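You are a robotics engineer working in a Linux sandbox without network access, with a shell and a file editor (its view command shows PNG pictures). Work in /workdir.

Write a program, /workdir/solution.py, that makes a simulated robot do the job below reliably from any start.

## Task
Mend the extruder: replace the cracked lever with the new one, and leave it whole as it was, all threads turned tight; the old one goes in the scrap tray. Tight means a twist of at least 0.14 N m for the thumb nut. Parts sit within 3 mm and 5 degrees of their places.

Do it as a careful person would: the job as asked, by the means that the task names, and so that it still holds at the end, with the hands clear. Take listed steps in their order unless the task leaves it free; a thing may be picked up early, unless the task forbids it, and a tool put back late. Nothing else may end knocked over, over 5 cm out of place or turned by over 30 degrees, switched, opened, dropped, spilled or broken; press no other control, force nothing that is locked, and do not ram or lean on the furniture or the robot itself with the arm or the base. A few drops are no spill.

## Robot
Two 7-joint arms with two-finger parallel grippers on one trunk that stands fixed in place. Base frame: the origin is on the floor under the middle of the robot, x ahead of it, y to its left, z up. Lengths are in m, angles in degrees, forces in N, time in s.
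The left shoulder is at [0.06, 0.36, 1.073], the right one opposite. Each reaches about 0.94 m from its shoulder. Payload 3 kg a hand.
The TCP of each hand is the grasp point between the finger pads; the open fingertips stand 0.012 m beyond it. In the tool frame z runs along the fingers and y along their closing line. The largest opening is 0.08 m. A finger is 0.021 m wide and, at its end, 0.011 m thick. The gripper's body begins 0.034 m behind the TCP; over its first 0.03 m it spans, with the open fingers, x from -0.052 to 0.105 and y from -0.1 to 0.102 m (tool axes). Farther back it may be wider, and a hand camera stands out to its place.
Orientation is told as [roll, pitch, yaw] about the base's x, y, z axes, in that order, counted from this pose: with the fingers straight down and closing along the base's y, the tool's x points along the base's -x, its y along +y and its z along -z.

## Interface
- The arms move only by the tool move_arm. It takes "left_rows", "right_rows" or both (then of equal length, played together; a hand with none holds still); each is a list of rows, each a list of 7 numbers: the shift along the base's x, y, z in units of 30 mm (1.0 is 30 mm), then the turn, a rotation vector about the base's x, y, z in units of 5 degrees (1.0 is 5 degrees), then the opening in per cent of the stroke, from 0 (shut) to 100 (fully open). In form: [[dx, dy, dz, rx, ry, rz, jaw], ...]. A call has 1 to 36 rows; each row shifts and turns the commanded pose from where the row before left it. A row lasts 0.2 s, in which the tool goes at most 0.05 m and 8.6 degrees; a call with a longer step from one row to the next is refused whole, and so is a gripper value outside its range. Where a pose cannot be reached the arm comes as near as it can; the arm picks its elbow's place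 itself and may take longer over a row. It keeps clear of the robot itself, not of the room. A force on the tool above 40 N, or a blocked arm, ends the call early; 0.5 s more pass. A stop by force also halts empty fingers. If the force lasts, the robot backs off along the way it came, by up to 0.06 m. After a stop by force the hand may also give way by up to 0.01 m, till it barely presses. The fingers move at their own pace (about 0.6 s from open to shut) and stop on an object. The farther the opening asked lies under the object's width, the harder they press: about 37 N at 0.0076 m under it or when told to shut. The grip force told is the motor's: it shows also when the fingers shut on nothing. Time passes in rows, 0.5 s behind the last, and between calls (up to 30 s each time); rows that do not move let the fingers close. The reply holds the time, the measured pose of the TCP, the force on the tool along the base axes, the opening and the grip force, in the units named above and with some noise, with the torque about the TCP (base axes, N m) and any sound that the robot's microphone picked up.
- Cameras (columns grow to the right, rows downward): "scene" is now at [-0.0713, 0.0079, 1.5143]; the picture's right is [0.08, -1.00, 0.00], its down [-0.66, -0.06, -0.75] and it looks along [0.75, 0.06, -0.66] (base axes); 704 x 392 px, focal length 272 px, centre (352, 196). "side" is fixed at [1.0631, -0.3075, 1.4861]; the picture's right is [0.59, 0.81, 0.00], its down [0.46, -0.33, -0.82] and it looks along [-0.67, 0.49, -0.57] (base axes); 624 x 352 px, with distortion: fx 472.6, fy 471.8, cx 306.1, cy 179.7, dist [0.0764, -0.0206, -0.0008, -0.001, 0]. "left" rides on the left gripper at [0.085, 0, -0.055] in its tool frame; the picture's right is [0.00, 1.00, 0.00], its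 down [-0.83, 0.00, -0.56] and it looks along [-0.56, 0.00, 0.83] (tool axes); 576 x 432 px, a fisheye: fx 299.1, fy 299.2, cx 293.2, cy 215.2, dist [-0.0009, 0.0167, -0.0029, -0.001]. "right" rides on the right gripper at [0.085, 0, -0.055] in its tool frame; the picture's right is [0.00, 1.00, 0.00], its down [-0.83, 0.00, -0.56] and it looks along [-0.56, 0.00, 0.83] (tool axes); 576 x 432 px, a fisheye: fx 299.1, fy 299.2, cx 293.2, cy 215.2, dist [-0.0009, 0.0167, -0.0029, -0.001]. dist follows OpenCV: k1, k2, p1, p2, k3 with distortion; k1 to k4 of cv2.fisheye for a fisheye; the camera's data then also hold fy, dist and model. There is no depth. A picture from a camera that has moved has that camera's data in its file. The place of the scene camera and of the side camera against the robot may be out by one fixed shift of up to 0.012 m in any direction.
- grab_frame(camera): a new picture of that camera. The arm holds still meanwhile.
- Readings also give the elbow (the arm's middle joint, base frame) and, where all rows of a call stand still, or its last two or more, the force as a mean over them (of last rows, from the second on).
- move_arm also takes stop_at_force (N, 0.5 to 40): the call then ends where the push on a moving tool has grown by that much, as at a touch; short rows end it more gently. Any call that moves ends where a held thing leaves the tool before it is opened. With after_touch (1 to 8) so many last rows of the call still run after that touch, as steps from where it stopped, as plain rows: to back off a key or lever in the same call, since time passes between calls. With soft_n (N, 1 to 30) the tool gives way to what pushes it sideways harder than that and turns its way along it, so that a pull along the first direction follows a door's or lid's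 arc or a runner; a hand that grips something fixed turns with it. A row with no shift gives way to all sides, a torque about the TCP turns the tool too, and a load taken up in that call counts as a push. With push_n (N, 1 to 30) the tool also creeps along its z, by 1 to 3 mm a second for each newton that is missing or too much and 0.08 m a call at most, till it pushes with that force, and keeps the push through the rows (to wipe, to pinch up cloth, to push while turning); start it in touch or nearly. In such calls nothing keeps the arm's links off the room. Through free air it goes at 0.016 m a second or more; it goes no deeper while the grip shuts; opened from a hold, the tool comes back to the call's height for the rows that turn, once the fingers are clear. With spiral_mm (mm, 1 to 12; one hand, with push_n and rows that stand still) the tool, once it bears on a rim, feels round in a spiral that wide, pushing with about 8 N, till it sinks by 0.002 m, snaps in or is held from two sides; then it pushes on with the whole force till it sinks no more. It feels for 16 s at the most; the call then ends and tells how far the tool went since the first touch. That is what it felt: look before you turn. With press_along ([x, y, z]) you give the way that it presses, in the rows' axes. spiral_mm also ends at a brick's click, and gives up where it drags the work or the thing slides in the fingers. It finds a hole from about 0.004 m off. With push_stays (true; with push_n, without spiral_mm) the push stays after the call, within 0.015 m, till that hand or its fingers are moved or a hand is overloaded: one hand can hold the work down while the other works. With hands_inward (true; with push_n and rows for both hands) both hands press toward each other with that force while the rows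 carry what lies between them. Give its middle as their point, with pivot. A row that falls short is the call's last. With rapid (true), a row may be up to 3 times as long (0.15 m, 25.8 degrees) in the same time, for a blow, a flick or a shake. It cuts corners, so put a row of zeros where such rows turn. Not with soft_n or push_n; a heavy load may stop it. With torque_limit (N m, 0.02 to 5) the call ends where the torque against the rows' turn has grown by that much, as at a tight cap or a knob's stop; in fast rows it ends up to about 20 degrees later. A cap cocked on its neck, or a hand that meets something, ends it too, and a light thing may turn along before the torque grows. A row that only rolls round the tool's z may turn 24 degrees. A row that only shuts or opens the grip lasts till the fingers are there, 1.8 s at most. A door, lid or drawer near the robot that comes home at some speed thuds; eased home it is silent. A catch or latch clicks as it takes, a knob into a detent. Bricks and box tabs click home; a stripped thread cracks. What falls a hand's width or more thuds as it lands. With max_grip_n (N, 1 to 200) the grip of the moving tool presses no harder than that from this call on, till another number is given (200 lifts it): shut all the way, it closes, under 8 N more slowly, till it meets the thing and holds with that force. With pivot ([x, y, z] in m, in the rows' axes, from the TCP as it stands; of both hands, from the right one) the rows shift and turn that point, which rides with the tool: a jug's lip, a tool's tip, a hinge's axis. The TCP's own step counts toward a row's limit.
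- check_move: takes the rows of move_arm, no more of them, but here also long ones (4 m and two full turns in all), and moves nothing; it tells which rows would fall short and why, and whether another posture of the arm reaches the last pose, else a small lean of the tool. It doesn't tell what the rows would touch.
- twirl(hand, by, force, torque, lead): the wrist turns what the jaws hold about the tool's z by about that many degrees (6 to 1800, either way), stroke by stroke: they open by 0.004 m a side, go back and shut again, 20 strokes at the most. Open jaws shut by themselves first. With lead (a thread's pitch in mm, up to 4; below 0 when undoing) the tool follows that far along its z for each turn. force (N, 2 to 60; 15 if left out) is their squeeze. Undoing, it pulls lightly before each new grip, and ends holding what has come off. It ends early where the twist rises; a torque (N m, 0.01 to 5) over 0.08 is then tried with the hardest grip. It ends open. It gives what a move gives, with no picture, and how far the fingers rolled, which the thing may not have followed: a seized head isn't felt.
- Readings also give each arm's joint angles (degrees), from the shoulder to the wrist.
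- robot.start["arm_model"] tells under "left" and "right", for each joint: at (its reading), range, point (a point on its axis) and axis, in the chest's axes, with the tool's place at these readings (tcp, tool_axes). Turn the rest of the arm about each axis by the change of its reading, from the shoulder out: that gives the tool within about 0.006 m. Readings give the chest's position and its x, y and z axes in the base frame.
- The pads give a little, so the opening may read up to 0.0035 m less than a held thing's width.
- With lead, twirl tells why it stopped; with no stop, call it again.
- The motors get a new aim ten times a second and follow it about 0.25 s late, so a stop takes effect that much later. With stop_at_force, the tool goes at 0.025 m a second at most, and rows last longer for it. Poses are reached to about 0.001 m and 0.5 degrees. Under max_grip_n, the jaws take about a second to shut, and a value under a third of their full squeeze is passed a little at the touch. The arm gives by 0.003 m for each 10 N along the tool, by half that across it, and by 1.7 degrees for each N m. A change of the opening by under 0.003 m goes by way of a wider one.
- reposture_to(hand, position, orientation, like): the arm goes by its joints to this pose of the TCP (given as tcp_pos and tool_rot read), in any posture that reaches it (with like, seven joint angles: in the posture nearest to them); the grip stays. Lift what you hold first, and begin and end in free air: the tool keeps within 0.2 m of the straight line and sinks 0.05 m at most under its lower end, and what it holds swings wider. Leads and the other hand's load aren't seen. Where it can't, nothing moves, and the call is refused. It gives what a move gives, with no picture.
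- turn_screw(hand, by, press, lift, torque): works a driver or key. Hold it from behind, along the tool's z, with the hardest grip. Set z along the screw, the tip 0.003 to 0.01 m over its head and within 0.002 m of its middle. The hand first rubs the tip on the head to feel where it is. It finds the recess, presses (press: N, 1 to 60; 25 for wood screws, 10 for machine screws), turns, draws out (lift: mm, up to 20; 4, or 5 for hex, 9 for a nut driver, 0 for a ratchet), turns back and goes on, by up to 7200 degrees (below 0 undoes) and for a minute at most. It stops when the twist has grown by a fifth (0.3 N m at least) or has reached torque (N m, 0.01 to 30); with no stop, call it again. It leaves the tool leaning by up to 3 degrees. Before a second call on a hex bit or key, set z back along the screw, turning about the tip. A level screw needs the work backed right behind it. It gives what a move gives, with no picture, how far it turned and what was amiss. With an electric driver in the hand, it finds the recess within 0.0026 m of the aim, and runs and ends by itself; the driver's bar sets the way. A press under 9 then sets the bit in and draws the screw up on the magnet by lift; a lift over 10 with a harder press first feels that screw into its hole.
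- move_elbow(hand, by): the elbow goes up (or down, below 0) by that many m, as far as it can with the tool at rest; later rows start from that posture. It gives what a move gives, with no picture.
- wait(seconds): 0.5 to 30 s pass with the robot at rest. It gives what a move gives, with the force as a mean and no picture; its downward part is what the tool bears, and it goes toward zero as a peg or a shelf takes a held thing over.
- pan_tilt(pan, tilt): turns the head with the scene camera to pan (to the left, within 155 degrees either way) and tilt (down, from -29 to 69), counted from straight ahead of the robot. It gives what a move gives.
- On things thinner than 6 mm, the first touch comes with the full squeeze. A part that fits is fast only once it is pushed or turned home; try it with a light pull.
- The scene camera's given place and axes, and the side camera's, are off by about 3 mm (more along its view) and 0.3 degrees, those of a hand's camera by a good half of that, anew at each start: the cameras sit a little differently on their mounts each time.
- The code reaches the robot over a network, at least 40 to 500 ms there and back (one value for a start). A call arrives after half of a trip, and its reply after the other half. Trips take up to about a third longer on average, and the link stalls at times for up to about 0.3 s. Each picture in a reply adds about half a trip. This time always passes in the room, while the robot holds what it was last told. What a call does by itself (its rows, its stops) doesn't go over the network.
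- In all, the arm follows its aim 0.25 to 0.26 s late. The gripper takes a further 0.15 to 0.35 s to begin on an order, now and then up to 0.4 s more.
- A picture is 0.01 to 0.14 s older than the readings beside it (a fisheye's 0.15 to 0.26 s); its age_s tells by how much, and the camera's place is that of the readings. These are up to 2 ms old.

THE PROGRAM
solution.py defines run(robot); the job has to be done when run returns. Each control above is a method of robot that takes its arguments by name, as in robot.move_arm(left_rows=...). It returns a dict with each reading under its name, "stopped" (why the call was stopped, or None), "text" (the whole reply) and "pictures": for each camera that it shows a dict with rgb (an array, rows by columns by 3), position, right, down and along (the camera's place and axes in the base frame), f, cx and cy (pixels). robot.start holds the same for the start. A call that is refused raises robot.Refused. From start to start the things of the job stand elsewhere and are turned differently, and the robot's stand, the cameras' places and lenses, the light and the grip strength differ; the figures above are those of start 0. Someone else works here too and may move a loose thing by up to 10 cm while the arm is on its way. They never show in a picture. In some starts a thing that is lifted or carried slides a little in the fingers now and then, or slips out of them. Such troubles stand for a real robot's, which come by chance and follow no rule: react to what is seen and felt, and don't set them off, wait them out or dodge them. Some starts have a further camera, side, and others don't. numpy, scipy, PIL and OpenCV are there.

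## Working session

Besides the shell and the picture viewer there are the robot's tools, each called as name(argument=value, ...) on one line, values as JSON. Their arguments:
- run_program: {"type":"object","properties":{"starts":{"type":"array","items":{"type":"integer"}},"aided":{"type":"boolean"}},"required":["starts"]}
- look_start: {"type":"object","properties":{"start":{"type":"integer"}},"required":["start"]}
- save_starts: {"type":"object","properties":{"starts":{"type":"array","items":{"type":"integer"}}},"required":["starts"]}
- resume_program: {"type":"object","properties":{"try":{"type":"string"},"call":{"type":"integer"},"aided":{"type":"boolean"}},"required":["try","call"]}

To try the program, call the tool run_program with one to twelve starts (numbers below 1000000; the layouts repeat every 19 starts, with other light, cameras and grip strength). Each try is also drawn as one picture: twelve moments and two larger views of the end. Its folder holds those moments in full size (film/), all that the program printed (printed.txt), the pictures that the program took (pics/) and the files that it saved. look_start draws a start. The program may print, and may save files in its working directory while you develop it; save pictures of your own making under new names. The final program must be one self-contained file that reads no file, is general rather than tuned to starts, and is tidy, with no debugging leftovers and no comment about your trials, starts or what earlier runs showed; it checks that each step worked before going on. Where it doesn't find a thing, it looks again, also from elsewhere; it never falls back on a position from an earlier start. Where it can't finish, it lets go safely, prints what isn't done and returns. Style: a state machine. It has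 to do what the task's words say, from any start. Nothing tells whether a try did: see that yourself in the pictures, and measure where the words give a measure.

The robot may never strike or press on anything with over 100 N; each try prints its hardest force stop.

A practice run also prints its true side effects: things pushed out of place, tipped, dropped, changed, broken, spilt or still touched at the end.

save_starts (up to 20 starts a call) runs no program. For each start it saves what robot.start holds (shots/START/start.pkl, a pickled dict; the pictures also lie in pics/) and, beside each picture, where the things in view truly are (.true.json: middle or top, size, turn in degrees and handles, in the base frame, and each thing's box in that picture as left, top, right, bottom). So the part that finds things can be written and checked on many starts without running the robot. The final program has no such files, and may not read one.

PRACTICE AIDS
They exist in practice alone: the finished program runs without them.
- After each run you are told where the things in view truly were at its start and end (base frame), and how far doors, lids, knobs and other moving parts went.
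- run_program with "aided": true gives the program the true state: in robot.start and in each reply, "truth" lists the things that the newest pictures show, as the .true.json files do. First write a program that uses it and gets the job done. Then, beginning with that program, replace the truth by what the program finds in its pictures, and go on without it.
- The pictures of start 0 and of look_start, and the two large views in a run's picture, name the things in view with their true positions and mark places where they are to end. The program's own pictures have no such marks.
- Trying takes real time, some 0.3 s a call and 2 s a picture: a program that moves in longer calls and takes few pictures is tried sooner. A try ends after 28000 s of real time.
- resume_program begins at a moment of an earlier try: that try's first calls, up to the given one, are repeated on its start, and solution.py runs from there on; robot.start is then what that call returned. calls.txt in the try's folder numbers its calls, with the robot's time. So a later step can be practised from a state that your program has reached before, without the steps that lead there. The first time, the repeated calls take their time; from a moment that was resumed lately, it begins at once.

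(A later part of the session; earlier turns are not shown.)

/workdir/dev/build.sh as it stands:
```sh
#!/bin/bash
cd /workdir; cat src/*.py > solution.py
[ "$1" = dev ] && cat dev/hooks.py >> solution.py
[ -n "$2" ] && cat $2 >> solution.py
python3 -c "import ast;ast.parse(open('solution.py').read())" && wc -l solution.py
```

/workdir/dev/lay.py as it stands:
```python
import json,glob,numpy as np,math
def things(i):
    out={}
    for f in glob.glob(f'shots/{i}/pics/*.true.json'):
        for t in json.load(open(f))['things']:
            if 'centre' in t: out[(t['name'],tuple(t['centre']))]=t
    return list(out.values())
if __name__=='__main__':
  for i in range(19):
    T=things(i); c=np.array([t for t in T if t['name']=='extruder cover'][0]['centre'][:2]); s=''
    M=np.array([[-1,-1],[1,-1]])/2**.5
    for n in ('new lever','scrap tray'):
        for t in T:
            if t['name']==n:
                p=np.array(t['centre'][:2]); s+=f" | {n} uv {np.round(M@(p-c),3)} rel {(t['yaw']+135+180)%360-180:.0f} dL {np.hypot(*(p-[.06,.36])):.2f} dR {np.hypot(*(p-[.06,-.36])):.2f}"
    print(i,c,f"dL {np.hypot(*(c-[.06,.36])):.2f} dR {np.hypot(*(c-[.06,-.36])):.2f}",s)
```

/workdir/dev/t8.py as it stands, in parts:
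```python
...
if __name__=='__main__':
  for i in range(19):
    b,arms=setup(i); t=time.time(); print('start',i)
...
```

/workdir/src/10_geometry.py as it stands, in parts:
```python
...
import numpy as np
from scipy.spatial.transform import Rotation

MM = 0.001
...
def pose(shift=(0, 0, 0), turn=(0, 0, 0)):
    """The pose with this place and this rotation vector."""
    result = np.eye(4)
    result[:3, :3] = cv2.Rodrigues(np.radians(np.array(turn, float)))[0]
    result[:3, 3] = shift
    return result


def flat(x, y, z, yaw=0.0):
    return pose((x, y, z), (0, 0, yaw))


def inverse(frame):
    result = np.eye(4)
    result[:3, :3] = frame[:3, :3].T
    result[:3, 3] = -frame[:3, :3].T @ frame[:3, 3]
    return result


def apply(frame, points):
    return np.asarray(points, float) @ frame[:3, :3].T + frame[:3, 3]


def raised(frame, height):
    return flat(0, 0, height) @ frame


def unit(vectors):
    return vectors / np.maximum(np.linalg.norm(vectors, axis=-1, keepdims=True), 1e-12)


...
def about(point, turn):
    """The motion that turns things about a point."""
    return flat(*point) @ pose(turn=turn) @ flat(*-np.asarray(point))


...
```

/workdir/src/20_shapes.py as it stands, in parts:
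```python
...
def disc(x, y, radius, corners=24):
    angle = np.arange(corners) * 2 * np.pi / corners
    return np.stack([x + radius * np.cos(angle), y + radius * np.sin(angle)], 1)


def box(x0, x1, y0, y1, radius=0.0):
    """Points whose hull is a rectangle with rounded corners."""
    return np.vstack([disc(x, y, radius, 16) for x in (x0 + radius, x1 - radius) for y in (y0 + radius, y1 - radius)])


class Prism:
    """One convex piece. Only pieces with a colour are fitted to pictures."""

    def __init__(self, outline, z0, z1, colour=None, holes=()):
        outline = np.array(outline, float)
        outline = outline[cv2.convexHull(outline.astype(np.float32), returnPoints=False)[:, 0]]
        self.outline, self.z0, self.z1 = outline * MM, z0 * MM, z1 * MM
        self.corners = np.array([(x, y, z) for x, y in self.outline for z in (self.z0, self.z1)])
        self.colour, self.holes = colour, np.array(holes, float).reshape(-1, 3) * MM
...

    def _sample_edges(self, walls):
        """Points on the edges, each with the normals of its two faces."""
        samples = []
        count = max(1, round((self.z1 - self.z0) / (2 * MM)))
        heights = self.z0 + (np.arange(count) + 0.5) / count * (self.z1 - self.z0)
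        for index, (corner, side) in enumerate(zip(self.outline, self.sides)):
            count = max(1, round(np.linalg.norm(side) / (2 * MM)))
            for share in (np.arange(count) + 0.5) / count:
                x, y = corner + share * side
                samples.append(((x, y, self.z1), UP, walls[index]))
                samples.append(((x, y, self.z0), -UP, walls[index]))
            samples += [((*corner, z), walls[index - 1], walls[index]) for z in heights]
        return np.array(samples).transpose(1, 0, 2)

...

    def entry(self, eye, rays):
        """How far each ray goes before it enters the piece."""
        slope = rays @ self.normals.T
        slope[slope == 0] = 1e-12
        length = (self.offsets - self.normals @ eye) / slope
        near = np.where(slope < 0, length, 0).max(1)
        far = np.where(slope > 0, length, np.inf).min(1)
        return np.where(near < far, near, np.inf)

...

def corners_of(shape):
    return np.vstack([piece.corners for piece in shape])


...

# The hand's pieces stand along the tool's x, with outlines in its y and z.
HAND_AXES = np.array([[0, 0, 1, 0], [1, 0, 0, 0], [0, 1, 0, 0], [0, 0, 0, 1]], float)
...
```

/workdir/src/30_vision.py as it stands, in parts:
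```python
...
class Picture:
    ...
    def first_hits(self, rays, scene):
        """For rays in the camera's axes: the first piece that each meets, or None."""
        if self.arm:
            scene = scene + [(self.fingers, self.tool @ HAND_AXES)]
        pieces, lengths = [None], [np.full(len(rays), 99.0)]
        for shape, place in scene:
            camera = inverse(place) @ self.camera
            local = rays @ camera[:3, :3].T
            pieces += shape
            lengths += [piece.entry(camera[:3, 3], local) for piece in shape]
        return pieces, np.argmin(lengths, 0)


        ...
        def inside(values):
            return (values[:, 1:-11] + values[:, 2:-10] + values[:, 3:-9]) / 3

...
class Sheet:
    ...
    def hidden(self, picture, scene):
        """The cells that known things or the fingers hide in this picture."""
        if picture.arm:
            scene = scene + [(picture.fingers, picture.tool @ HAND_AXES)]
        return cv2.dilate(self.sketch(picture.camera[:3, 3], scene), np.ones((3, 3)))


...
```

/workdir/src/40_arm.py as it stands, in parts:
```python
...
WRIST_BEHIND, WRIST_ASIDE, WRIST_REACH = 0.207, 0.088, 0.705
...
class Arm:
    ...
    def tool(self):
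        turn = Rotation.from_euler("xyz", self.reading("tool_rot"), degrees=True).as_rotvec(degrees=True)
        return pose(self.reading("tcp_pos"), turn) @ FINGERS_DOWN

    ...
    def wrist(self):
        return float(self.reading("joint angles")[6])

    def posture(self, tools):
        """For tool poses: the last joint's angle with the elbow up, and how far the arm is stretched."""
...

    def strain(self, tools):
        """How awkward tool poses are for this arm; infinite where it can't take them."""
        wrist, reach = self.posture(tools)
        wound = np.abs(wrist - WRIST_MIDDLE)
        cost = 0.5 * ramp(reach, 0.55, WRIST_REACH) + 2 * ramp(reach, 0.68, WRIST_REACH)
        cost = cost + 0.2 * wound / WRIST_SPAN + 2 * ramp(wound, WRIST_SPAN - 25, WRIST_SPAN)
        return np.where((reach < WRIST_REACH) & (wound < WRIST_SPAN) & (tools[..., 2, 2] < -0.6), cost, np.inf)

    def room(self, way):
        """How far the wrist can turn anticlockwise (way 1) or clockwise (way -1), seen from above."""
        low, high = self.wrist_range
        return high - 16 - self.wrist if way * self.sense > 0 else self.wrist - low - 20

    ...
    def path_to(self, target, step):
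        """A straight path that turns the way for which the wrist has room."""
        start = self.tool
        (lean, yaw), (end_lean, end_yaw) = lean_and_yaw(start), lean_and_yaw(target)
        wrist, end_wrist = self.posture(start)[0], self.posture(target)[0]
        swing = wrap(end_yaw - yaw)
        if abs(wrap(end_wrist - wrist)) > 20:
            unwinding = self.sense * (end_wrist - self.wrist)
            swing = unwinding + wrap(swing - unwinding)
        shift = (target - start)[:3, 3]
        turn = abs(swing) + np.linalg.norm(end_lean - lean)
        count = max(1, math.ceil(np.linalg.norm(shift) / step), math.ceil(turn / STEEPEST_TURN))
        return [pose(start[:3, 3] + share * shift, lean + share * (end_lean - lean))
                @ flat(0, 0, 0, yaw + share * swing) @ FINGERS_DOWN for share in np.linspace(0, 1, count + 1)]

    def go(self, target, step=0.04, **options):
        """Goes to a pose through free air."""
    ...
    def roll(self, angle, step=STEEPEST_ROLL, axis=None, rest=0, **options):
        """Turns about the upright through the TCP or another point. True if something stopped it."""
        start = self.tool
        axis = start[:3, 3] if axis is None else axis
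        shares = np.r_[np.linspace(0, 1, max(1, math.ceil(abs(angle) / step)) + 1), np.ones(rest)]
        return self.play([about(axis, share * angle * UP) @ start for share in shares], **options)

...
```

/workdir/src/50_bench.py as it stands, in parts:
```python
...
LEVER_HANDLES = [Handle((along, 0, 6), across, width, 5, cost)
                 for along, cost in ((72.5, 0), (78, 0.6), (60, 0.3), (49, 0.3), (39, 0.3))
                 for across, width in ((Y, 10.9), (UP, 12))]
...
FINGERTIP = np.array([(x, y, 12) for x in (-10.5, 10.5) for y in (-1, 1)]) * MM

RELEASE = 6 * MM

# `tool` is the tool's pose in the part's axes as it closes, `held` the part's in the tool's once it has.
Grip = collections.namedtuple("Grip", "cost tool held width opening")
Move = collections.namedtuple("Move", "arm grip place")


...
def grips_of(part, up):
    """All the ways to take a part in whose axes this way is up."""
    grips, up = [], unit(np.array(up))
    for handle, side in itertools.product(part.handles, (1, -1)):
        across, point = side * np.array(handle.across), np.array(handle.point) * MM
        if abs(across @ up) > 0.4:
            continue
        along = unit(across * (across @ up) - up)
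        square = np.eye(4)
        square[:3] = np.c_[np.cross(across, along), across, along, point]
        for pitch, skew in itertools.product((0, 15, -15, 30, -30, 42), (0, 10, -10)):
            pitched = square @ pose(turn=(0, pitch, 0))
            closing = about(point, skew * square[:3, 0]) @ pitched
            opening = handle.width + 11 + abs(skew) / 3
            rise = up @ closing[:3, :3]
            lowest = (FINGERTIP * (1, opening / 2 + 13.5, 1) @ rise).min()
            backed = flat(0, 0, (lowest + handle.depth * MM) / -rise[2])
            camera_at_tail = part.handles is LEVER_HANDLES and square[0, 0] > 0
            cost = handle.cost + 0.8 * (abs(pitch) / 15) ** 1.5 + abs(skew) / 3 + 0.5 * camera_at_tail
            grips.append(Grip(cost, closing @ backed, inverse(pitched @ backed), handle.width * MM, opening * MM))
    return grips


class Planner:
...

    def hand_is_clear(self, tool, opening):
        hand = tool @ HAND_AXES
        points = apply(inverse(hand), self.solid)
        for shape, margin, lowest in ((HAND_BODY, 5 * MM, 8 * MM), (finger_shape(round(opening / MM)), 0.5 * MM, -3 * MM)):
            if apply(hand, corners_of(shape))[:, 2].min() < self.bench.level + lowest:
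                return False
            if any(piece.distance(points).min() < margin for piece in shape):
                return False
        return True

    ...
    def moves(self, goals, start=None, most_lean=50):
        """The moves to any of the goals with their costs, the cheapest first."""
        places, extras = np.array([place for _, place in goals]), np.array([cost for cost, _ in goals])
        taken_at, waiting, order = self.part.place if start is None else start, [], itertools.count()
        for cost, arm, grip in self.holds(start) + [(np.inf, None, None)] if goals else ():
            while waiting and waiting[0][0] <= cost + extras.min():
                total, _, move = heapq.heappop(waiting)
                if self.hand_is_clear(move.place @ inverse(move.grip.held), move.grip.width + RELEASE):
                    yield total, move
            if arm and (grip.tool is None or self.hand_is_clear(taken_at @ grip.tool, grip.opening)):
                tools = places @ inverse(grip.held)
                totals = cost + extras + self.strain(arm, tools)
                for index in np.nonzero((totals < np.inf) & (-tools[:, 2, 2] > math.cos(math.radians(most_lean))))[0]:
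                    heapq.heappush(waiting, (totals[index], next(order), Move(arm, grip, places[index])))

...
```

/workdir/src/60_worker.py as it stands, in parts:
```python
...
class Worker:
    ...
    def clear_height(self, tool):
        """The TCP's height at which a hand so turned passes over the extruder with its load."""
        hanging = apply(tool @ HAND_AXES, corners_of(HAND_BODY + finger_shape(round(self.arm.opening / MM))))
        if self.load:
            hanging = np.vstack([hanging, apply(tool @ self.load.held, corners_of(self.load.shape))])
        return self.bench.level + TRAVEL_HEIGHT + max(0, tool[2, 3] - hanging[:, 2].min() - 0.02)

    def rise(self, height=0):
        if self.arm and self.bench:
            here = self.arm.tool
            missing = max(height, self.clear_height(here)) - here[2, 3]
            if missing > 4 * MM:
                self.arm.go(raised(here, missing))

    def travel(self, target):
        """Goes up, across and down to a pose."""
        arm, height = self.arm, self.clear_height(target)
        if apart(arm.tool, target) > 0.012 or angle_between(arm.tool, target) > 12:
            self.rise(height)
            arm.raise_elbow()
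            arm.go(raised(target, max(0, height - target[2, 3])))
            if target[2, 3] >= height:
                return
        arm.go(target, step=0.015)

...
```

View /workdir/v/a.png

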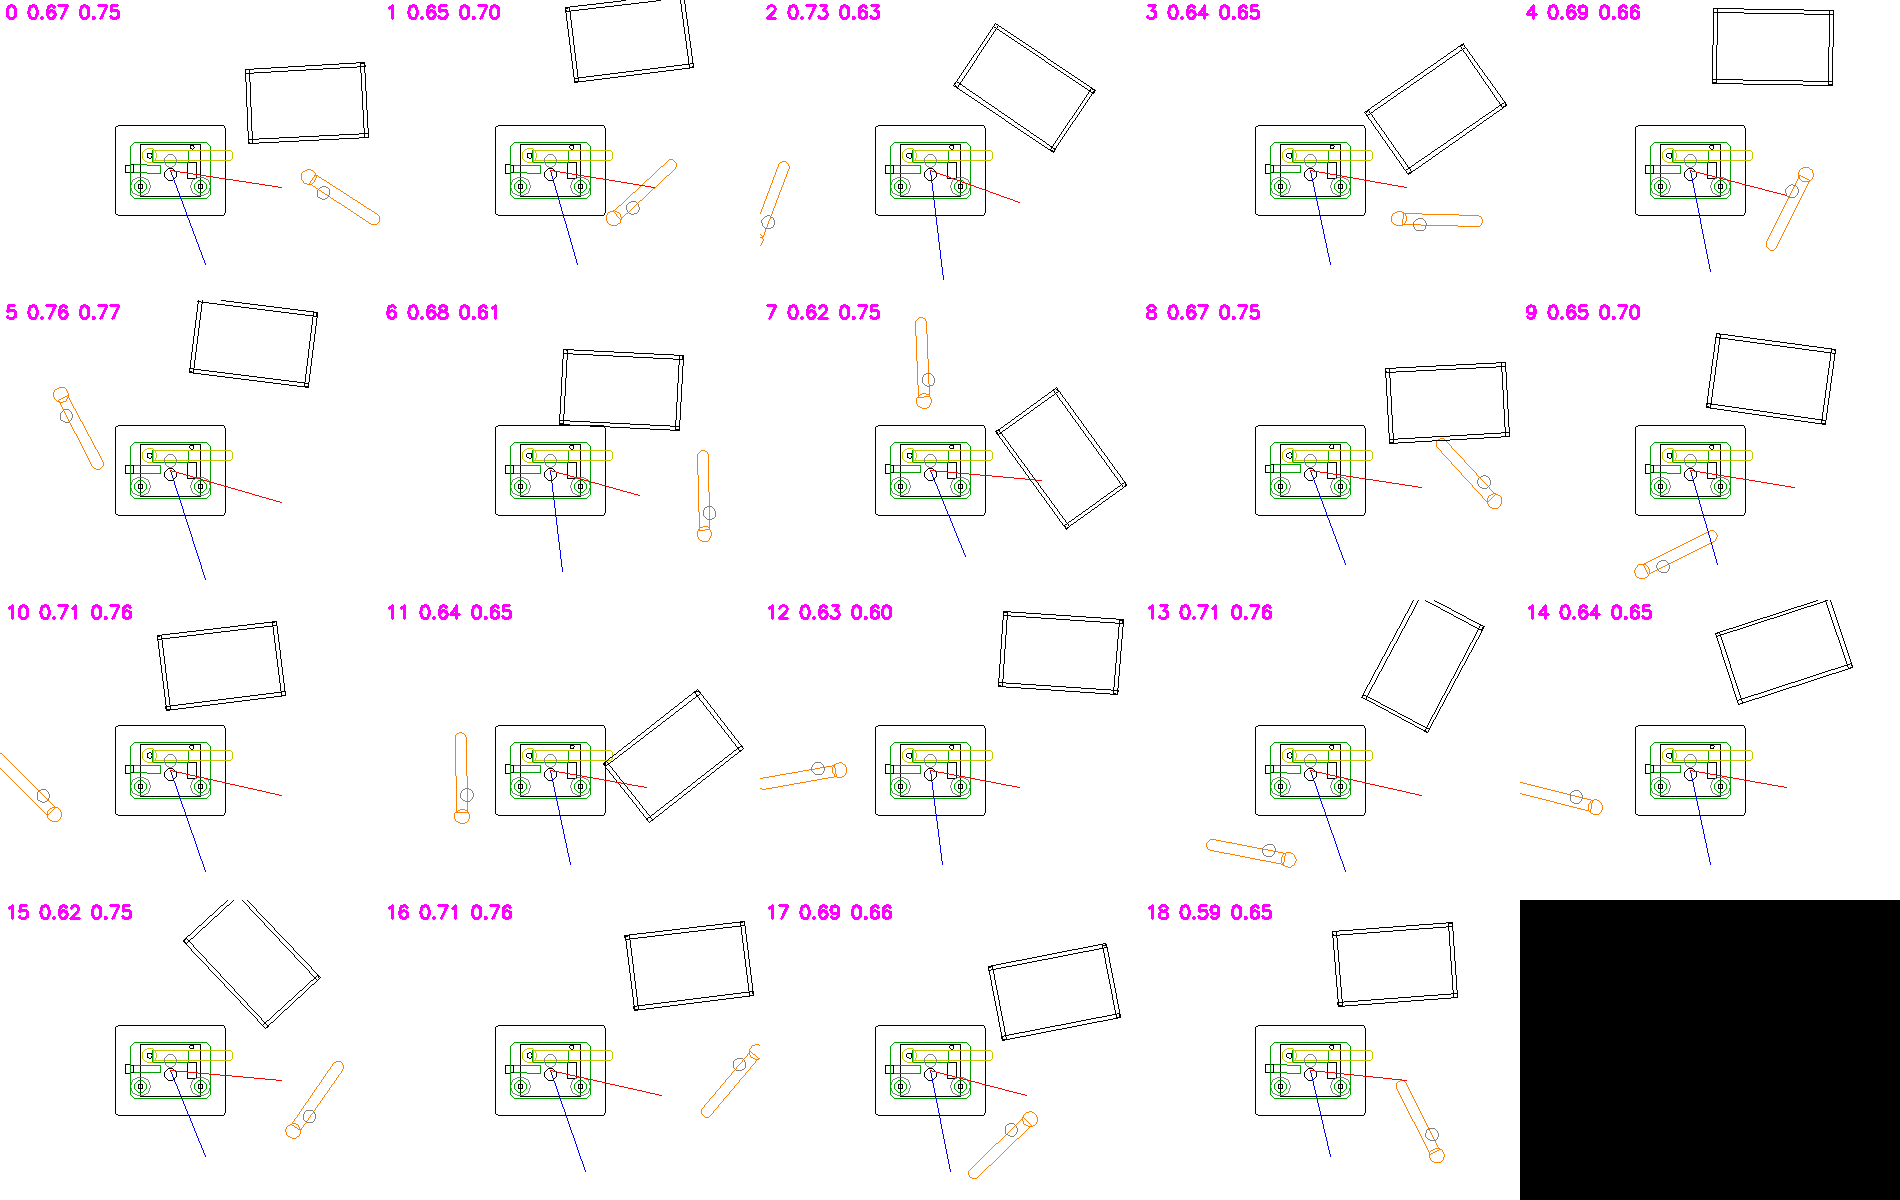

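```bash
cd /workdir && cat > dev/ed.py <<'EOF'
def sub(f,a,b,n=1):
    import glob
    f=f if '/' in f else glob.glob(f'/workdir/src/{f}*')[0]
    s=open(f).read(); assert s.count(a)>=1,(f,a); assert n==0 or s.count(a)==1,('many',f,a); open(f,'w').write(s.replace(a,b))
def between(f,a,b,new):
    import glob
    f=f if '/' in f else glob.glob(f'/workdir/src/{f}*')[0]
    s=open(f).read(); i=s.index(a); j=s.index(b,i) if b else len(s); open(f,'w').write(s[:i]+new+s[j:])
EOF
python3 - <<'EOF'
exec(open('dev/ed.py').read())
sub('10','from scipy.spatial.transform import Rotation','from scipy.spatial import ConvexHull\nfrom scipy.spatial.transform import Rotation')
between('20','class Prism:','    def _sample_edges','''class Solid:
    """One convex piece. Only pieces with a colour are fitted to pictures."""

    colour = None

    def __init__(self, corners):
        self.corners = np.array(corners, float) * MM
        planes = np.unique(ConvexHull(self.corners).equations.round(6), axis=0)
        self.normals, self.offsets = planes[:, :3], -planes[:, 3]

    def entry(self, eye, rays):
        """How far each ray goes before it enters the piece."""
        slope = rays @ self.normals.T
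        slope[slope == 0] = 1e-12
        length = (self.offsets - self.normals @ eye) / slope
        near = np.where(slope < 0, length, 0).max(1)
        far = np.where(slope > 0, length, np.inf).min(1)
        return np.where(near < far, near, np.inf)

    def distance(self, points):
        """A lower bound of each point's distance, below zero inside."""
        return (points @ self.normals.T - self.offsets).max(1)


class Prism(Solid):
    """An upright piece, with round holes that are given by middle and radius."""

    def __init__(self, outline, z0, z1, colour=None, holes=()):
        outline = np.array(outline, float)
        outline = outline[cv2.convexHull(outline.astype(np.float32), returnPoints=False)[:, 0]]
        super().__init__([(x, y, z) for x, y in outline for z in (z0, z1)])
        self.outline, self.z0, self.z1 = outline * MM, z0 * MM, z1 * MM
        self.colour, self.holes = colour, np.array(holes, float).reshape(-1, 3) * MM
        self.edges = self._sample_edges()

''')
sub('20','''    def _sample_edges(self, walls):
        """Points on the edges, each with the normals of its two faces."""
        samples = []
''','''    def _sample_edges(self):
        """Points on the edges, each with the normals of its two faces."""
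        samples, sides = [], np.roll(self.outline, -1, 0) - self.outline
        walls = unit(np.c_[sides[:, 1], -sides[:, 0], np.zeros(len(sides))])
''')
sub('20','zip(self.outline, self.sides)','zip(self.outline, sides)')
s=open('src/20_shapes.py').read(); i=s.rindex('\n    def entry('); j=s.index('\n\ndef corners_of'); open('src/20_shapes.py','w').write(s[:i]+s[j:])
between('20',"# The hand's pieces",None,'''# The hand, in the tool's axes: its body, its camera and the wrist.
HAND_BODY = [
    Solid([(side * x, y, z) for side in (1, -1) for x, y, z in (
        (33, -98, -34), (33, 98, -34), (44, -75, -42), (45, 0, -42),
        *[(x, y, z) for z in (-53, -120) for x, y in ((30, -107), (51, -78), (53, 10), (45, 75), (30, 104))])]),
    Prism(box(50, 106, -22, 22), -120, -36),
    Prism(disc(0, 0, 70, 8), -300, -100),
]


@functools.lru_cache(maxsize=None)
def finger_shape(gap_mm):
    profile = ((0, 12), (0, -9), (8, -34), (27, -34), (27, -22), (13.5, 12))
    return [Solid([(x, side * (gap_mm / 2 + y), z) for x in (-10.5, 10.5) for y, z in profile]) for side in (1, -1)]
''')
sub('30','self.tool @ HAND_AXES','self.tool'); sub('30','picture.tool @ HAND_AXES','picture.tool'); sub('60','tool @ HAND_AXES','tool')
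between('50','        for pitch, skew in itertools','    return grips','''        for pitch, (skew, swing) in itertools.product(PITCHES, ASKEW if part.handles is LEVER_HANDLES else ASKEW[:1]):
            pitched = square @ pose(turn=(0, pitch, 0))
            closing = about(point, skew * square[:3, 0] + swing * up) @ pitched
            opening = handle.width + 11 + abs(skew) / 3 + abs(swing) / 2
            rise = up @ closing[:3, :3]
            lowest = (FINGERTIP * (1, opening / 2 + 13.5, 1) @ rise).min()
            backed = flat(0, 0, (lowest + handle.depth * MM) / -rise[2])
            camera_at_tail = part.handles is LEVER_HANDLES and square[0, 0] > 0
            cost = handle.cost + 0.8 * (abs(pitch) / 15) ** 1.5 + abs(skew) / 2 + abs(swing) / 10 + 0.5 * camera_at_tail
            grips.append(Grip(cost, closing @ backed, inverse(pitched @ backed), handle.width * MM, opening * MM))
''')
sub('50','''RELEASE = 6 * MM
''','''RELEASE = 6 * MM

# The hand may pitch about its closing line. Closing may also roll a lever a little or swing it round.
PITCHES = (0, 15, -15, 28, -28, 38)
ASKEW = ((0, 0), (10, 0), (-10, 0), (0, 15), (0, -15), (0, 30), (0, -30))
''')
between('50','    def hand_is_clear','    def strain','''    def is_clear(self, shape, place, margin, lowest):
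        points = apply(inverse(place), self.solid)
        return (apply(place, corners_of(shape))[:, 2].min() > self.bench.level + lowest
                and all(piece.distance(points).min() > margin for piece in shape))

    def hand_is_clear(self, tool, opening):
        return (self.is_clear(HAND_BODY, tool, 4 * MM, 6 * MM)
                and self.is_clear(finger_shape(round(opening / MM)), tool, 0.5 * MM, -3 * MM))

    def can_take(self, place, grip):
        swung = place @ grip.tool @ grip.held
        return self.hand_is_clear(place @ grip.tool, grip.opening) and (
            np.allclose(swung, place) or self.is_clear(self.part.shape, swung, 3 * MM, -np.inf))

''')
sub('50','self.hand_is_clear(taken_at @ grip.tool, grip.opening)):','self.can_take(taken_at, grip)):')
EOF
sed -i 's/for i in range(19):/for i in (map(int,sys.argv[1:]) if sys.argv[1:] else range(19)):/' dev/t8.py; timeout 560 python3 dev/t8.py | cut -c1-250 | grep -v "thumb nut"
```

```text
start 0
    cover 5.9 left at [ 0. 14. 20.] lean [ 0. -0.  0.] yaw 0 -> [-209.  -23.] 135 2.5s
    cracked lever 0.5 left at [72.  0. 13.] lean [ 0. -0.  0.] yaw 0 -> [97. 65.] 3 2.6s
    new lever 0.3 left at [72.  0. 13.] lean [ 0. -0.  0.] yaw 0 -> [-21.  15.] 0 2.7s
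start 1
    cover 4.6 left at [ 0. 14. 20.] lean [ 0. -0.  0.] yaw 0 -> [-221.  -11.] 75 2.8s
    cracked lever 0.8 right at [72.  0. 13.] lean [ 0. -0.  0.] yaw 180 -> [ 39. 128.] 7 2.9s
    new lever 0.8 left at [78.  0. 13.] lean [ 0. -0.  0.] yaw 0 -> [-21.  15.] 0 3.1s
start 2
    cover 7.3 right at [ 3. 14. 22.] lean [ 0. 15. -0.] yaw 180 -> [-119.   91.] -15 1.1s
    cracked lever 1.4 right at [72.  0. 13.] lean [ 0. -0.  0.] yaw 180 -> [53. 92.] -22 1.2s
    new lever 1.6 left at [70.  0. 15.] lean [  0. -15.   0.] yaw 0 -> [-21.  15.] 0 1.4s
start 3
    cover 3.5 left at [ 0. 14. 20.] lean [ 0. -0.  0.] yaw 0 -> [-221.  -11.] 75 1.0s
    cracked lever 0.4 left at [72.  0. 13.] lean [ 0. -0.  0.] yaw 0 -> [92. 39.] 35 1.1s
    new lever 0.2 left at [72.  0. 13.] lean [ 0. -0.  0.] yaw 0 -> [-21.  15.] 0 1.2s
start 4
    cover 5.5 left at [ 0. 14. 20.] lean [ 0. -0.  0.] yaw 0 -> [-221.  -11.] 135 2.3s
    cracked lever 0.6 right at [72.  0. 13.] lean [ 0. -0.  0.] yaw 180 -> [ 43. 124.] -1 2.5s
    new lever 4.2 left at [78.  0. 13.] lean [ 0. -0.  0.] yaw 30 -> [-21.  15.] 0 2.9s
      via 6.6 right at [84.  0. 17.] lean [ 0. 28. -0.] yaw 0 -> [122.  15.] -75 3.7s
start 5
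    cover 7.5 right at [ 3. 14. 22.] lean [ 0. 15. -0.] yaw 180 -> [130.  23.] 15 6.9s
    cracked lever 1.3 right at [72.  0. 13.] lean [ 0. -0.  0.] yaw 180 -> [ 43. 133.] -7 7.0s
    new lever NONE 7.4s
      via NONE 7.7s
start 6
    cover 4.5 left at [ 0. 14. 20.] lean [ 0. -0.  0.] yaw 0 -> [-221.  -11.] 75 1.8s
    cracked lever 0.6 right at [72.  0. 13.] lean [ 0. -0.  0.] yaw 180 -> [31. 83.] -3 2.0s
    new lever 0.6 left at [72.  0. 13.] lean [ 0. -0.  0.] yaw 0 -> [-21.  15.] 0 2.2s
start 7
    cover 4.0 left at [ 0. 14. 20.] lean [ 0. -0.  0.] yaw 0 -> [-221.  -11.] 75 1.0s
    cracked lever 0.2 left at [72.  0. 13.] lean [ 0. -0.  0.] yaw 0 -> [107.  44.] -54 1.1s
    new lever 1.1 left at [72.  0. 13.] lean [ 0. -0.  0.] yaw 0 -> [-21.  15.] 0 1.3s
start 8
    cover 5.9 left at [ 0. 14. 20.] lean [ 0. -0.  0.] yaw 0 -> [-209.  -23.] 135 2.9s
    cracked lever 0.5 left at [72.  0. 13.] lean [ 0. -0.  0.] yaw 0 -> [97. 66.] 3 3.0s
    new lever NONE 7.3s
      via 7.9 left at [41.  0. 15.] lean [ 0. 15. -0.] yaw 0 -> [-156.   85.] -45 12.7s
start 9
    cover 4.6 left at [ 0. 14. 20.] lean [ 0. -0.  0.] yaw 0 -> [-221.  -11.] 75 2.6s
    cracked lever 0.6 left at [72.  0. 13.] lean [ 0. -0.  0.] yaw 0 -> [41. 97.] -8 2.8s
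    new lever NONE 4.1s
      via 10.9 left at [47. -1. 15.] lean [  7. -13.   0.] yaw 30 -> [-122.   42.] 105 8.3s
start 10
    cover 10.6 left at [ 3. 14. 22.] lean [ 0. 15. -0.] yaw 0 -> [-243.  -34.] -45 3.4s
    cracked lever 1.2 right at [72.  0. 13.] lean [ 0. -0.  0.] yaw 180 -> [ 11. 100.] 7 3.6s
    new lever 1.7 left at [70.  0. 15.] lean [  0. -15.   0.] yaw 0 -> [-21.  15.] 0 3.7s
start 11
    cover 4.6 left at [ 0. 14. 20.] lean [ 0. -0.  0.] yaw 0 -> [-255.  -23.] 75 2.3s
    cracked lever 0.3 left at [72.  0. 13.] lean [ 0. -0.  0.] yaw 0 -> [ 91. -10.] 38 2.4s
    new lever 7.4 left at [76.  2. 20.] lean [-10.  15.   0.] yaw -1 -> [-21.  15.] 0 3.1s
      via 10.1 left at [-2.  1. 15.] lean [ -4. -14.   0.] yaw -15 -> [-153.   32.] 75 4.3s
start 12
    cover 4.0 left at [ 0. 14. 20.] lean [ 0. -0.  0.] yaw 0 -> [-266.  -11.] 75 0.6s
    cracked lever 0.6 left at [72.  0. 13.] lean [ 0. -0.  0.] yaw 0 -> [ 90. 120.] -4 0.7s
    new lever 1.5 left at [72.  0. 13.] lean [ 0. -0.  0.] yaw 0 -> [-21.  15.] 0 0.9s
start 13
    cover 7.3 left at [ 0. 14. 20.] lean [ 0. -0.  0.] yaw 0 -> [-175.  -34.] 165 3.0s
    cracked lever 1.1 right at [72.  0. 13.] lean [ 0. -0.  0.] yaw 180 -> [94. 73.] 62 3.1s
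    new lever 1.6 left at [75.  0. 15.] lean [ 0. 15. -0.] yaw 0 -> [-21.  15.] 0 3.2s
start 14
    cover 5.1 left at [ 0. 14. 20.] lean [ 0. -0.  0.] yaw 0 -> [-153.   79.] 165 1.3s
    cracked lever 0.6 right at [72.  0. 13.] lean [ 0. -0.  0.] yaw 180 -> [ 55. 108.] 18 1.4s
    new lever 0.5 left at [72.  0. 13.] lean [ 0. -0.  0.] yaw 0 -> [-21.  15.] 0 1.5s
start 15
    cover 4.0 left at [ 0. 14. 20.] lean [ 0. -0.  0.] yaw 0 -> [-221.  -11.] 75 0.8s
    cracked lever 0.6 left at [72.  0. 13.] lean [ 0. -0.  0.] yaw 0 -> [109.  82.] 133 1.0s
    new lever 0.1 left at [72.  0. 13.] lean [ 0. -0.  0.] yaw 0 -> [-21.  15.] 0 1.1s
start 16
    cover 8.1 left at [ 3. 14. 22.] lean [ 0. 15. -0.] yaw 0 -> [-198.  -11.] -45 2.3s
    cracked lever 1.0 right at [72.  0. 13.] lean [ 0. -0.  0.] yaw 180 -> [ 99. 100.] 7 2.4s
    new lever 1.7 right at [72.  0. 13.] lean [ 0. -0.  0.] yaw 0 -> [-21.  15.] 0 2.7s
start 17
    cover 5.5 left at [ 0. 14. 20.] lean [ 0. -0.  0.] yaw 0 -> [-221.  -11.] 135 2.2s
    cracked lever 0.6 right at [72.  0. 13.] lean [ 0. -0.  0.] yaw 180 -> [84. 71.] 11 2.4s
    new lever 4.9 right at [80.  1. 15.] lean [-4. 14.  0.] yaw 15 -> [-21.  15.] 0 2.9s
      via 7.5 right at [84.  0. 17.] lean [ 0. 28. -0.] yaw 0 -> [122.  -8.] -75 3.8s
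start 18
    cover 2.7 left at [ 0. 14. 20.] lean [ 0. -0.  0.] yaw 0 -> [-221.  -11.] 75 0.9s
    cracked lever 0.3 left at [72.  0. 13.] lean [ 0. -0.  0.] yaw 0 -> [ 45. 103.] 4 1.0s
    new lever 2.5 left at [70. -1. 15.] lean [  4. -14.   0.] yaw 15 -> [-21.  15.] 0 1.5s
```

```bash
cd /workdir && python3 - <<'EOF'
exec(open('dev/ed.py').read())
sub('40','''    def room(self, way):''','''    def within_reach(self, tool):
        """The tool pose, drawn towards the shoulder if the arm is too short for it."""
        excess = max(0, self.posture(tool)[1] - WRIST_REACH)
        return flat(*1.1 * excess * unit((self.shoulder - tool[:3, 3]) * (1, 1, 0))) @ tool

    def room(self, way):''')
sub('60','self.arm.go(raised(here, missing))','self.arm.go(self.arm.within_reach(raised(here, missing)))')
sub('60','arm.go(raised(target, max(0, height - target[2, 3])))','arm.go(arm.within_reach(raised(target, max(0, height - target[2, 3]))))')
EOF
dev/build.sh dev
```

```text
1689 solution.py
```

run_program(starts=[3,7,15], aided=true)

```text
start 3: the program ran to its end; ended at 633 s after 502 calls; force stops 0; side effects: none; picture: runs/012_start3/film.png
truly, at the start (base frame, m): new lever middle [0.469, -0.04, 0.906], turned -137.0 degrees; extruder cover middle [0.595, 0.013, 0.975], turned -135.0 degrees; thumb nut middle [0.605, 0.045, 0.979], turned -135.0 degrees; thumb nut middle [0.563, 0.003, 0.979], turned -135.0 degrees; cracked lever middle [0.592, -0.009, 0.96], turned -135.0 degrees; scrap tray top [0.55, -0.119, 0.904], turned 80.0 degrees; scrap tray middle [0.55, -0.119, 0.911], turned 80.0 degrees; cleaning cloth middle [0.725, -0.261, 0.901]; glass cleaner bottle middle [0.82, -0.424, 1.012], turned 65.0 degrees; printed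 cube middle [0.76, -0.103, 0.91], turned 13.0 degrees; printed cube middle [0.803, -0.145, 0.91], turned 50.0 degrees
truly, at the end (base frame, m): new lever middle [0.469, -0.04, 0.906], turned -137.0 degrees; extruder cover middle [0.743, 0.189, 0.908], turned -60.0 degrees; drive gear middle [0.593, 0.016, 0.96], turned -135.0 degrees; thumb nut middle [0.647, 0.141, 0.906], turned 162.0 degrees; thumb nut middle [0.695, 0.094, 0.906], turned 132.0 degrees; cracked lever middle [0.743, 0.012, 0.906], turned 180.0 degrees; scrap tray top [0.55, -0.119, 0.904], turned 80.0 degrees
<sight<scrap_old_lever red q 0.06 at [ 551.2  -112.24  908.5 ] yaw 63.7 lean 0.0 moved [ 0.26  0.95  0.    0.   -0.    3.05]
Withdraw
   plan direct cracked lever 0.0s cost 5.6 left grip [72.22 -0.11 12.42] lean [-0.51 -1.28  0.  ] yaw -0 -> uv [-104.14  104.6     6.  ] -45
#490 612.5 L go<rise<travel n2 d[ 0.    0.   75.91] r0 | [ 545.7 -149.1 1026.2] [-0.5, -1.5, -100.2] F[0.5, -0.2, -0.6] T-0.02 g9.6/38 j3 38 j7 -43
#491 615.1 L go<travel<hover n10 d[163.53 159.73  -0.89] r-80 | [ 710.3   10.7 1025.1] [-0.1, -1.3, -179.7] F[-0.3, 0.3, -0.7] T0.01 g9.6/38 j3 45 j7 -138
#492 617.0 L go<travel<hover n6 d[ -1.07  -0.07 -87.37] r-0 | [709.2  10.1 937.8] [-0.7, -1.2, 179.9] F[-0.4, -0.3, 0.4] T-0.02 g9.6/38 j3 43 j7 -136
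#494  L look<check_hold<hover
      TRUE cracked lever ((0.743, 0.012, 0.93), 180.0, 1)
   fit check_hold<hover<carry_out yellow q 0.72 at [743.72  12.64 931.21] yaw 180.0 lean 0.2 moved [ 0.3  -0.1  -0.01 -0.03 -0.1  -0.05]
   fit check_hold<hover<carry_out yellow q 0.73 at [743.69  12.63 931.18] yaw 180.0 lean 0.3 moved [ 0.27 -0.1  -0.05 -0.1  -0.23 -0.06]
#495 620.2 L put<carry_out<set_aside n5 d[ -0.36   0.02 -19.97] r0 | [709.1  10.3 917.6] [-0.6, -1.3, 179.9] F[-0.1, -0.6, -0.3] T0.02 g9.6/38 j3 42 j7 -136
#496 621.8 L shift<put<carry_out n9 d[  0.   0. -10.] r0 | [708.7  10.3 914.1] [-0.7, -1.2, 179.9] F[0.1, 0.2, 0.7] T0.03 g9.6/38 j3 42 j7 -136 STOP stopped in row 5 (left hand): the force on the tool changed by as much as was asked; the commanded pose now li
      TRUE cracked lever ((0.743, 0.012, 0.907), 180.0, 1)
#497 623.3 L shift<set_fingers<let_go n1 d[0. 0. 0.] r0 | [708.7  10.3 914.1] [-0.6, -1.2, 179.9] F[0.07, -0.26, 0.01] T0.03 g17.0/0 j3 42 j7 -136
#498 624.7 L shift<let_go<put n4 d[ 0.  0. 28.] r0 | [708.8  10.6 942.8] [-0.6, -1.2, 180.0] F[0.4, 0.5, 0.3] T-0.03 g17.0/0 j3 42 j7 -136
#500  L look<put<carry_out
      TRUE cracked lever ((0.743, 0.012, 0.906), 180.0, 0)
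   fit recognise<sight<put yellow q 0.72 at [742.85  12.65 906.29] yaw 179.9 lean 0.1 moved [-0.28  0.22 -0.02 -0.03 -0.06 -0.12]
#501 627.3 L go<rise<withdraw n3 d[ 0.    0.   82.51] r0 | [ 708.8   10.6 1025.2] [-0.6, -1.2, 180.0] F[-0.6, 0.6, -0.5] T-0.01 g17.0/0 j3 44 j7 -138
#502 632.5 L go<park<withdraw n23 d[-318.8  389.5  227.8] r180 | [ 389.6  399.5 1252.7] [0.0, 0.2, 0.0] F[0.5, 0.0, -0.3] T0.02 g17.0/0 j3 24 j7 -26
Done
Not done: put the cracked lever in the scrap tray; fit the new lever; refit the cover; tighten the thumb nuts; inspect the work

start 7: the program ran to its end; ended at 670 s after 549 calls; force stops 0; side effects: none; picture: runs/012_start7/film.png
truly, at the start (base frame, m): new lever middle [0.711, 0.047, 0.906], turned -43.0 degrees; extruder cover middle [0.631, 0.119, 0.975], turned -135.0 degrees; drive gear middle [0.628, 0.122, 0.96], turned -135.0 degrees; thumb nut middle [0.641, 0.151, 0.979], turned -135.0 degrees; thumb nut middle [0.598, 0.109, 0.979], turned -135.0 degrees; cracked lever middle [0.627, 0.097, 0.96], turned -135.0 degrees; scrap tray top [0.547, 0.018, 0.904], turned -9.0 degrees; scrap tray middle [0.547, 0.018, 0.911], turned -9.0 degrees; cleaning cloth middle [0.76, -0.155, 0.901]; glass cleaner bottle trigger middle [0.843, -0.346, 1.08], turned to -0.0 degrees (shut 0.0, open 20.0); printed cube middle [0.795, 0.004, 0.91], turned 13.0 degrees; printed cube middle [0.838, -0.039, 0.91], turned 50.0 degrees; glass cleaner bottle middle [0.856, -0.318, 1.012], turned 65.0 degrees; sanding block middle [0.863, 0.028, 0.915], turned -55.0 degrees; printed knob middle [0.902, -0.088, 0.913], turned 87.0 degrees; printed block middle [0.919, -0.212, 0.917], turned -135.0 degrees
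truly, at the end (base frame, m): new lever middle [0.711, 0.047, 0.906], turned -43.0 degrees; extruder cover middle [0.767, 0.297, 0.908], turned -60.0 degrees; drive gear middle [0.628, 0.122, 0.96], turned -135.0 degrees; thumb nut middle [0.688, 0.234, 0.906], turned 162.0 degrees; thumb nut middle [0.736, 0.184, 0.906], turned 133.0 degrees; cracked lever middle [0.784, 0.104, 0.906], turned -180.0 degrees; scrap tray top [0.547, 0.018, 0.904], turned -9.0 degrees; measuring jug middle [0.637, -0.65, 1.032], turned 15.0 degrees
truly, parts that move: glass cleaner bottle trigger turns from 0 (shut) to 20 (open) degrees: -0 at the start, -0 to -0 on the way, -0 at the end
.0, -0.5, -0.1] T0.03 g9.8/39 j3 37 j7 -139
#537  L look<view<view_by_any_arm
      TRUE cracked lever ((0.53, 0.086, 1.027), -170.0, 0)
   fit recognise<sight<hunt red q 0.64 at [547.97  16.14 908.81] yaw 171.7 lean 0.2 moved [ 1.68  0.16  0.25 -0.14  0.05  0.04]
Withdraw
   plan direct cracked lever 0.0s cost 5.6 left grip [72.   -0.13 13.58] lean [-0.47 -0.88  0.  ] yaw -0 -> uv [-97.3  118.43   6.  ] -45
#538 653.8 L go<travel<hover n7 d[252.63  24.29  -9.62] r-10 | [ 746.9  103.6 1025.5] [-0.7, -0.6, 179.8] F[-0.3, 0.0, -0.8] T0.02 g9.8/39 j3 28 j7 -151
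#539 655.7 L go<travel<hover n6 d[  2.23  -1.51 -86.74] r0 | [748.9 100.2 938. ] [-0.7, -0.6, 179.8] F[0.1, -1.1, 0.1] T0.01 g9.8/39 j3 27 j7 -149
#541  L look<check_hold<hover
      TRUE cracked lever ((0.783, 0.102, 0.929), 180.0, 1)
   fit check_hold<hover<carry_out yellow q 0.71 at [783.23 102.1  930.06] yaw 179.9 lean 0.3 moved [ 0.34 -0.04  0.3   0.01 -0.04 -0.03]
   fit check_hold<hover<carry_out yellow q 0.72 at [783.26 102.12 929.15] yaw 179.9 lean 0.8 moved [ 0.27 -0.05  1.83 -0.07  1.   -0.03]
#542 658.7 L put<carry_out<set_aside n5 d[ -0.2    1.95 -19.03] r0 | [749.9 102.2 918.8] [-0.1, -0.6, 179.8] F[0.5, 0.0, 0.4] T-0.01 g9.8/39 j3 27 j7 -149
#543 660.4 L shift<put<carry_out n9 d[  0.   0. -10.] r0 | [749.8 102.2 914.9] [-0.2, -0.5, 179.8] F[-0.7, -0.2, 1.6] T-0.02 g9.8/39 j3 27 j7 -149 STOP stopped in row 6 (left hand): the force on the tool changed by as much as was asked; the commanded pose now li
      TRUE cracked lever ((0.784, 0.104, 0.906), 180.0, 1)
#544 661.6 L shift<set_fingers<let_go n1 d[0. 0. 0.] r0 | [749.9 102.2 914.9] [-0.1, -0.5, -179.7] F[-0.03, 0.22, -0.03] T0.01 g17.0/0 j3 27 j7 -149
#545 663.0 L shift<let_go<put n4 d[ 0.  0. 28.] r0 | [749.7 102.4 943.2] [-0.1, -0.5, -179.7] F[-0.3, -0.3, -0.2] T0.02 g17.0/0 j3 27 j7 -149
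#547  L look<put<carry_out
      TRUE cracked lever ((0.784, 0.104, 0.906), -180.0, 0)
   fit recognise<sight<put yellow q 0.70 at [783.55 104.51 906.22] yaw -179.8 lean 0.1 moved [-0.59  0.48  0.04 -0.01 -0.05  0.15]
#548 665.4 L go<rise<withdraw n3 d[ 0.    0.   82.18] r0 | [ 748.1  102.5 1026.3] [-0.1, -0.5, -179.7] F[-0.7, 0.2, -1.3] T-0.02 g17.0/0 j3 29 j7 -150
#549 670.4 L go<park<withdraw n22 d[-358.27  297.31  226.7 ] r180 | [ 390.7  399.  1253.9] [-0.5, -0.5, 0.0] F[0.5, 0.2, -0.2] T-0.03 g17.0/0 j3 13 j7 -17
Done
Not done: put the cracked lever in the scrap tray; fit the new lever; refit the cover; tighten the thumb nuts; inspect the work

start 15: the program ran to its end; ended at 681 s after 528 calls; force stops 0; side effects: none; picture: runs/012_start15/film.png
truly, at the start (base frame, m): new lever middle [0.506, 0.037, 0.906], turned -80.0 degrees; extruder cover middle [0.631, 0.119, 0.975], turned -135.0 degrees; thumb nut middle [0.641, 0.151, 0.979], turned -135.0 degrees; thumb nut middle [0.598, 0.109, 0.979], turned -135.0 degrees; cracked lever middle [0.627, 0.097, 0.96], turned -135.0 degrees; scrap tray top [0.652, -0.017, 0.904], turned -2.0 degrees; scrap tray middle [0.652, -0.017, 0.911], turned -2.0 degrees; cleaning cloth middle [0.76, -0.155, 0.901]; glass cleaner bottle trigger middle [0.843, -0.346, 1.08], turned to -0.0 degrees (shut 0.0, open 20.0); glass cleaner bottle middle [0.856, -0.318, 1.012], turned 65.0 degrees; printed cube middle [0.795, 0.004, 0.91], turned 13.0 degrees
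truly, at the end (base frame, m): new lever middle [0.506, 0.037, 0.906], turned -80.0 degrees; extruder cover middle [0.778, 0.281, 0.908], turned -60.0 degrees; drive gear middle [0.628, 0.122, 0.96], turned -135.0 degrees; thumb nut middle [0.683, 0.235, 0.906], turned 162.0 degrees; thumb nut middle [0.731, 0.188, 0.906], turned 132.0 degrees; cracked lever middle [0.793, 0.122, 0.906], turned 180.0 degrees; scrap tray top [0.652, -0.017, 0.904], turned -2.0 degrees; measuring jug middle [0.637, -0.65, 1.032], turned 15.0 degrees
truly, parts that move: glass cleaner bottle trigger turns from 0 (shut) to 20 (open) degrees: -0 at the start, -0 to -0 on the way, -0 at the end
.911), 11.0, 2)
Setback (put the cracked lever in the scrap tray): the cracked lever does not come to rest there
Recover
#516 657.7 L go<rise<recover n3 d[  0.     0.   104.89] r0 | [ 683.6  -18.5 1025.8] [-0.1, 13.8, 10.5] F[0.7, 0.3, 0.0] T0.0 g9.8/38 j3 7 j7 41
Withdraw
   plan direct cracked lever 0.0s cost 5.2 left grip [74.58 -0.05 13.61] lean [-0.23 14.29  0.  ] yaw -0 -> uv [-117.55  113.85    6.  ] -45
#517 663.7 L go<travel<hover n27 d[ 73.99 138.02  -0.81] r-188 | [ 757.3  119.9 1026.6] [0.0, 14.3, -179.7] F[-0.2, 0.6, -0.6] T-0.01 g9.8/38 j3 30 j7 -145
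#518 665.4 L go<travel<hover n6 d[  0.29  -0.38 -87.99] r-0 | [758.2 118.3 938.8] [-0.7, 14.6, 179.1] F[-1.4, -0.1, 0.1] T-0.03 g9.8/38 j3 27 j7 -142
#520  L look<check_hold<hover
      TRUE cracked lever ((0.794, 0.12, 0.931), 179.0, 1)
   fit check_hold<hover<carry_out yellow q 0.76 at [793.99 119.72 931.15] yaw 179.4 lean 0.4 moved [-0.68  0.05  0.04 -0.01 -0.11  0.11]
   fit check_hold<hover<carry_out yellow q 0.76 at [794.02 119.74 930.88] yaw 179.4 lean 0.4 moved [-0.61  0.03  0.09 -0.02 -0.47  0.12]
#521 668.7 L put<carry_out<set_aside n6 d[  0.14   1.57 -20.08] r1 | [758.8 120.3 917.3] [-0.1, 14.5, 179.9] F[0.5, -0.2, 0.0] T-0.01 g9.8/38 j3 26 j7 -141
#522 670.4 L shift<put<carry_out n9 d[  0.   0. -10.] r0 | [757.7 120.4 914.9] [-0.1, 14.7, 179.9] F[-0.1, -1.1, 1.4] T0.0 g9.8/38 j3 26 j7 -141 STOP stopped in row 5 (left hand): the force on the tool changed by as much as was asked; the commanded pose now li
      TRUE cracked lever ((0.794, 0.122, 0.907), 180.0, 1)
#523 671.5 L shift<set_fingers<let_go n1 d[0. 0. 0.] r0 | [756.9 120.3 915. ] [-0.1, 14.2, 179.9] F[-0.04, -0.02, 0.24] T-0.01 g16.5/0 j3 26 j7 -141
#524 672.9 L shift<let_go<put n4 d[ 0.  0. 28.] r0 | [758.  120.2 943.1] [-0.1, 14.2, 179.9] F[-0.2, -0.1, -0.3] T0.01 g16.5/0 j3 28 j7 -142
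#526  L look<put<carry_out
      TRUE cracked lever ((0.793, 0.122, 0.906), 180.0, 0)
   fit recognise<sight<put yellow q 0.77 at [792.88 122.05 906.08] yaw 180.0 lean 0.0 moved [-0.75 -0.21  0.09 -0.01  0.02 -0.02]
#527 675.4 L go<rise<withdraw n3 d[ 0.    0.   81.69] r0 | [ 759.1  121.2 1022.7] [-0.1, 14.1, 179.8] F[-0.4, 0.8, -0.4] T-0.03 g16.5/0 j3 31 j7 -146
#528 680.8 L go<park<withdraw n24 d[-369.27  278.71  230.3 ] r178 | [ 388.5  399.7 1254.8] [-0.2, 0.2, 0.4] F[0.9, 0.9, 0.4] T0.01 g16.5/0 j3 17 j7 -20
Done
Not done: put the cracked lever in the scrap tray; fit the new lever; refit the cover; tighten the thumb nuts; inspect the work
```

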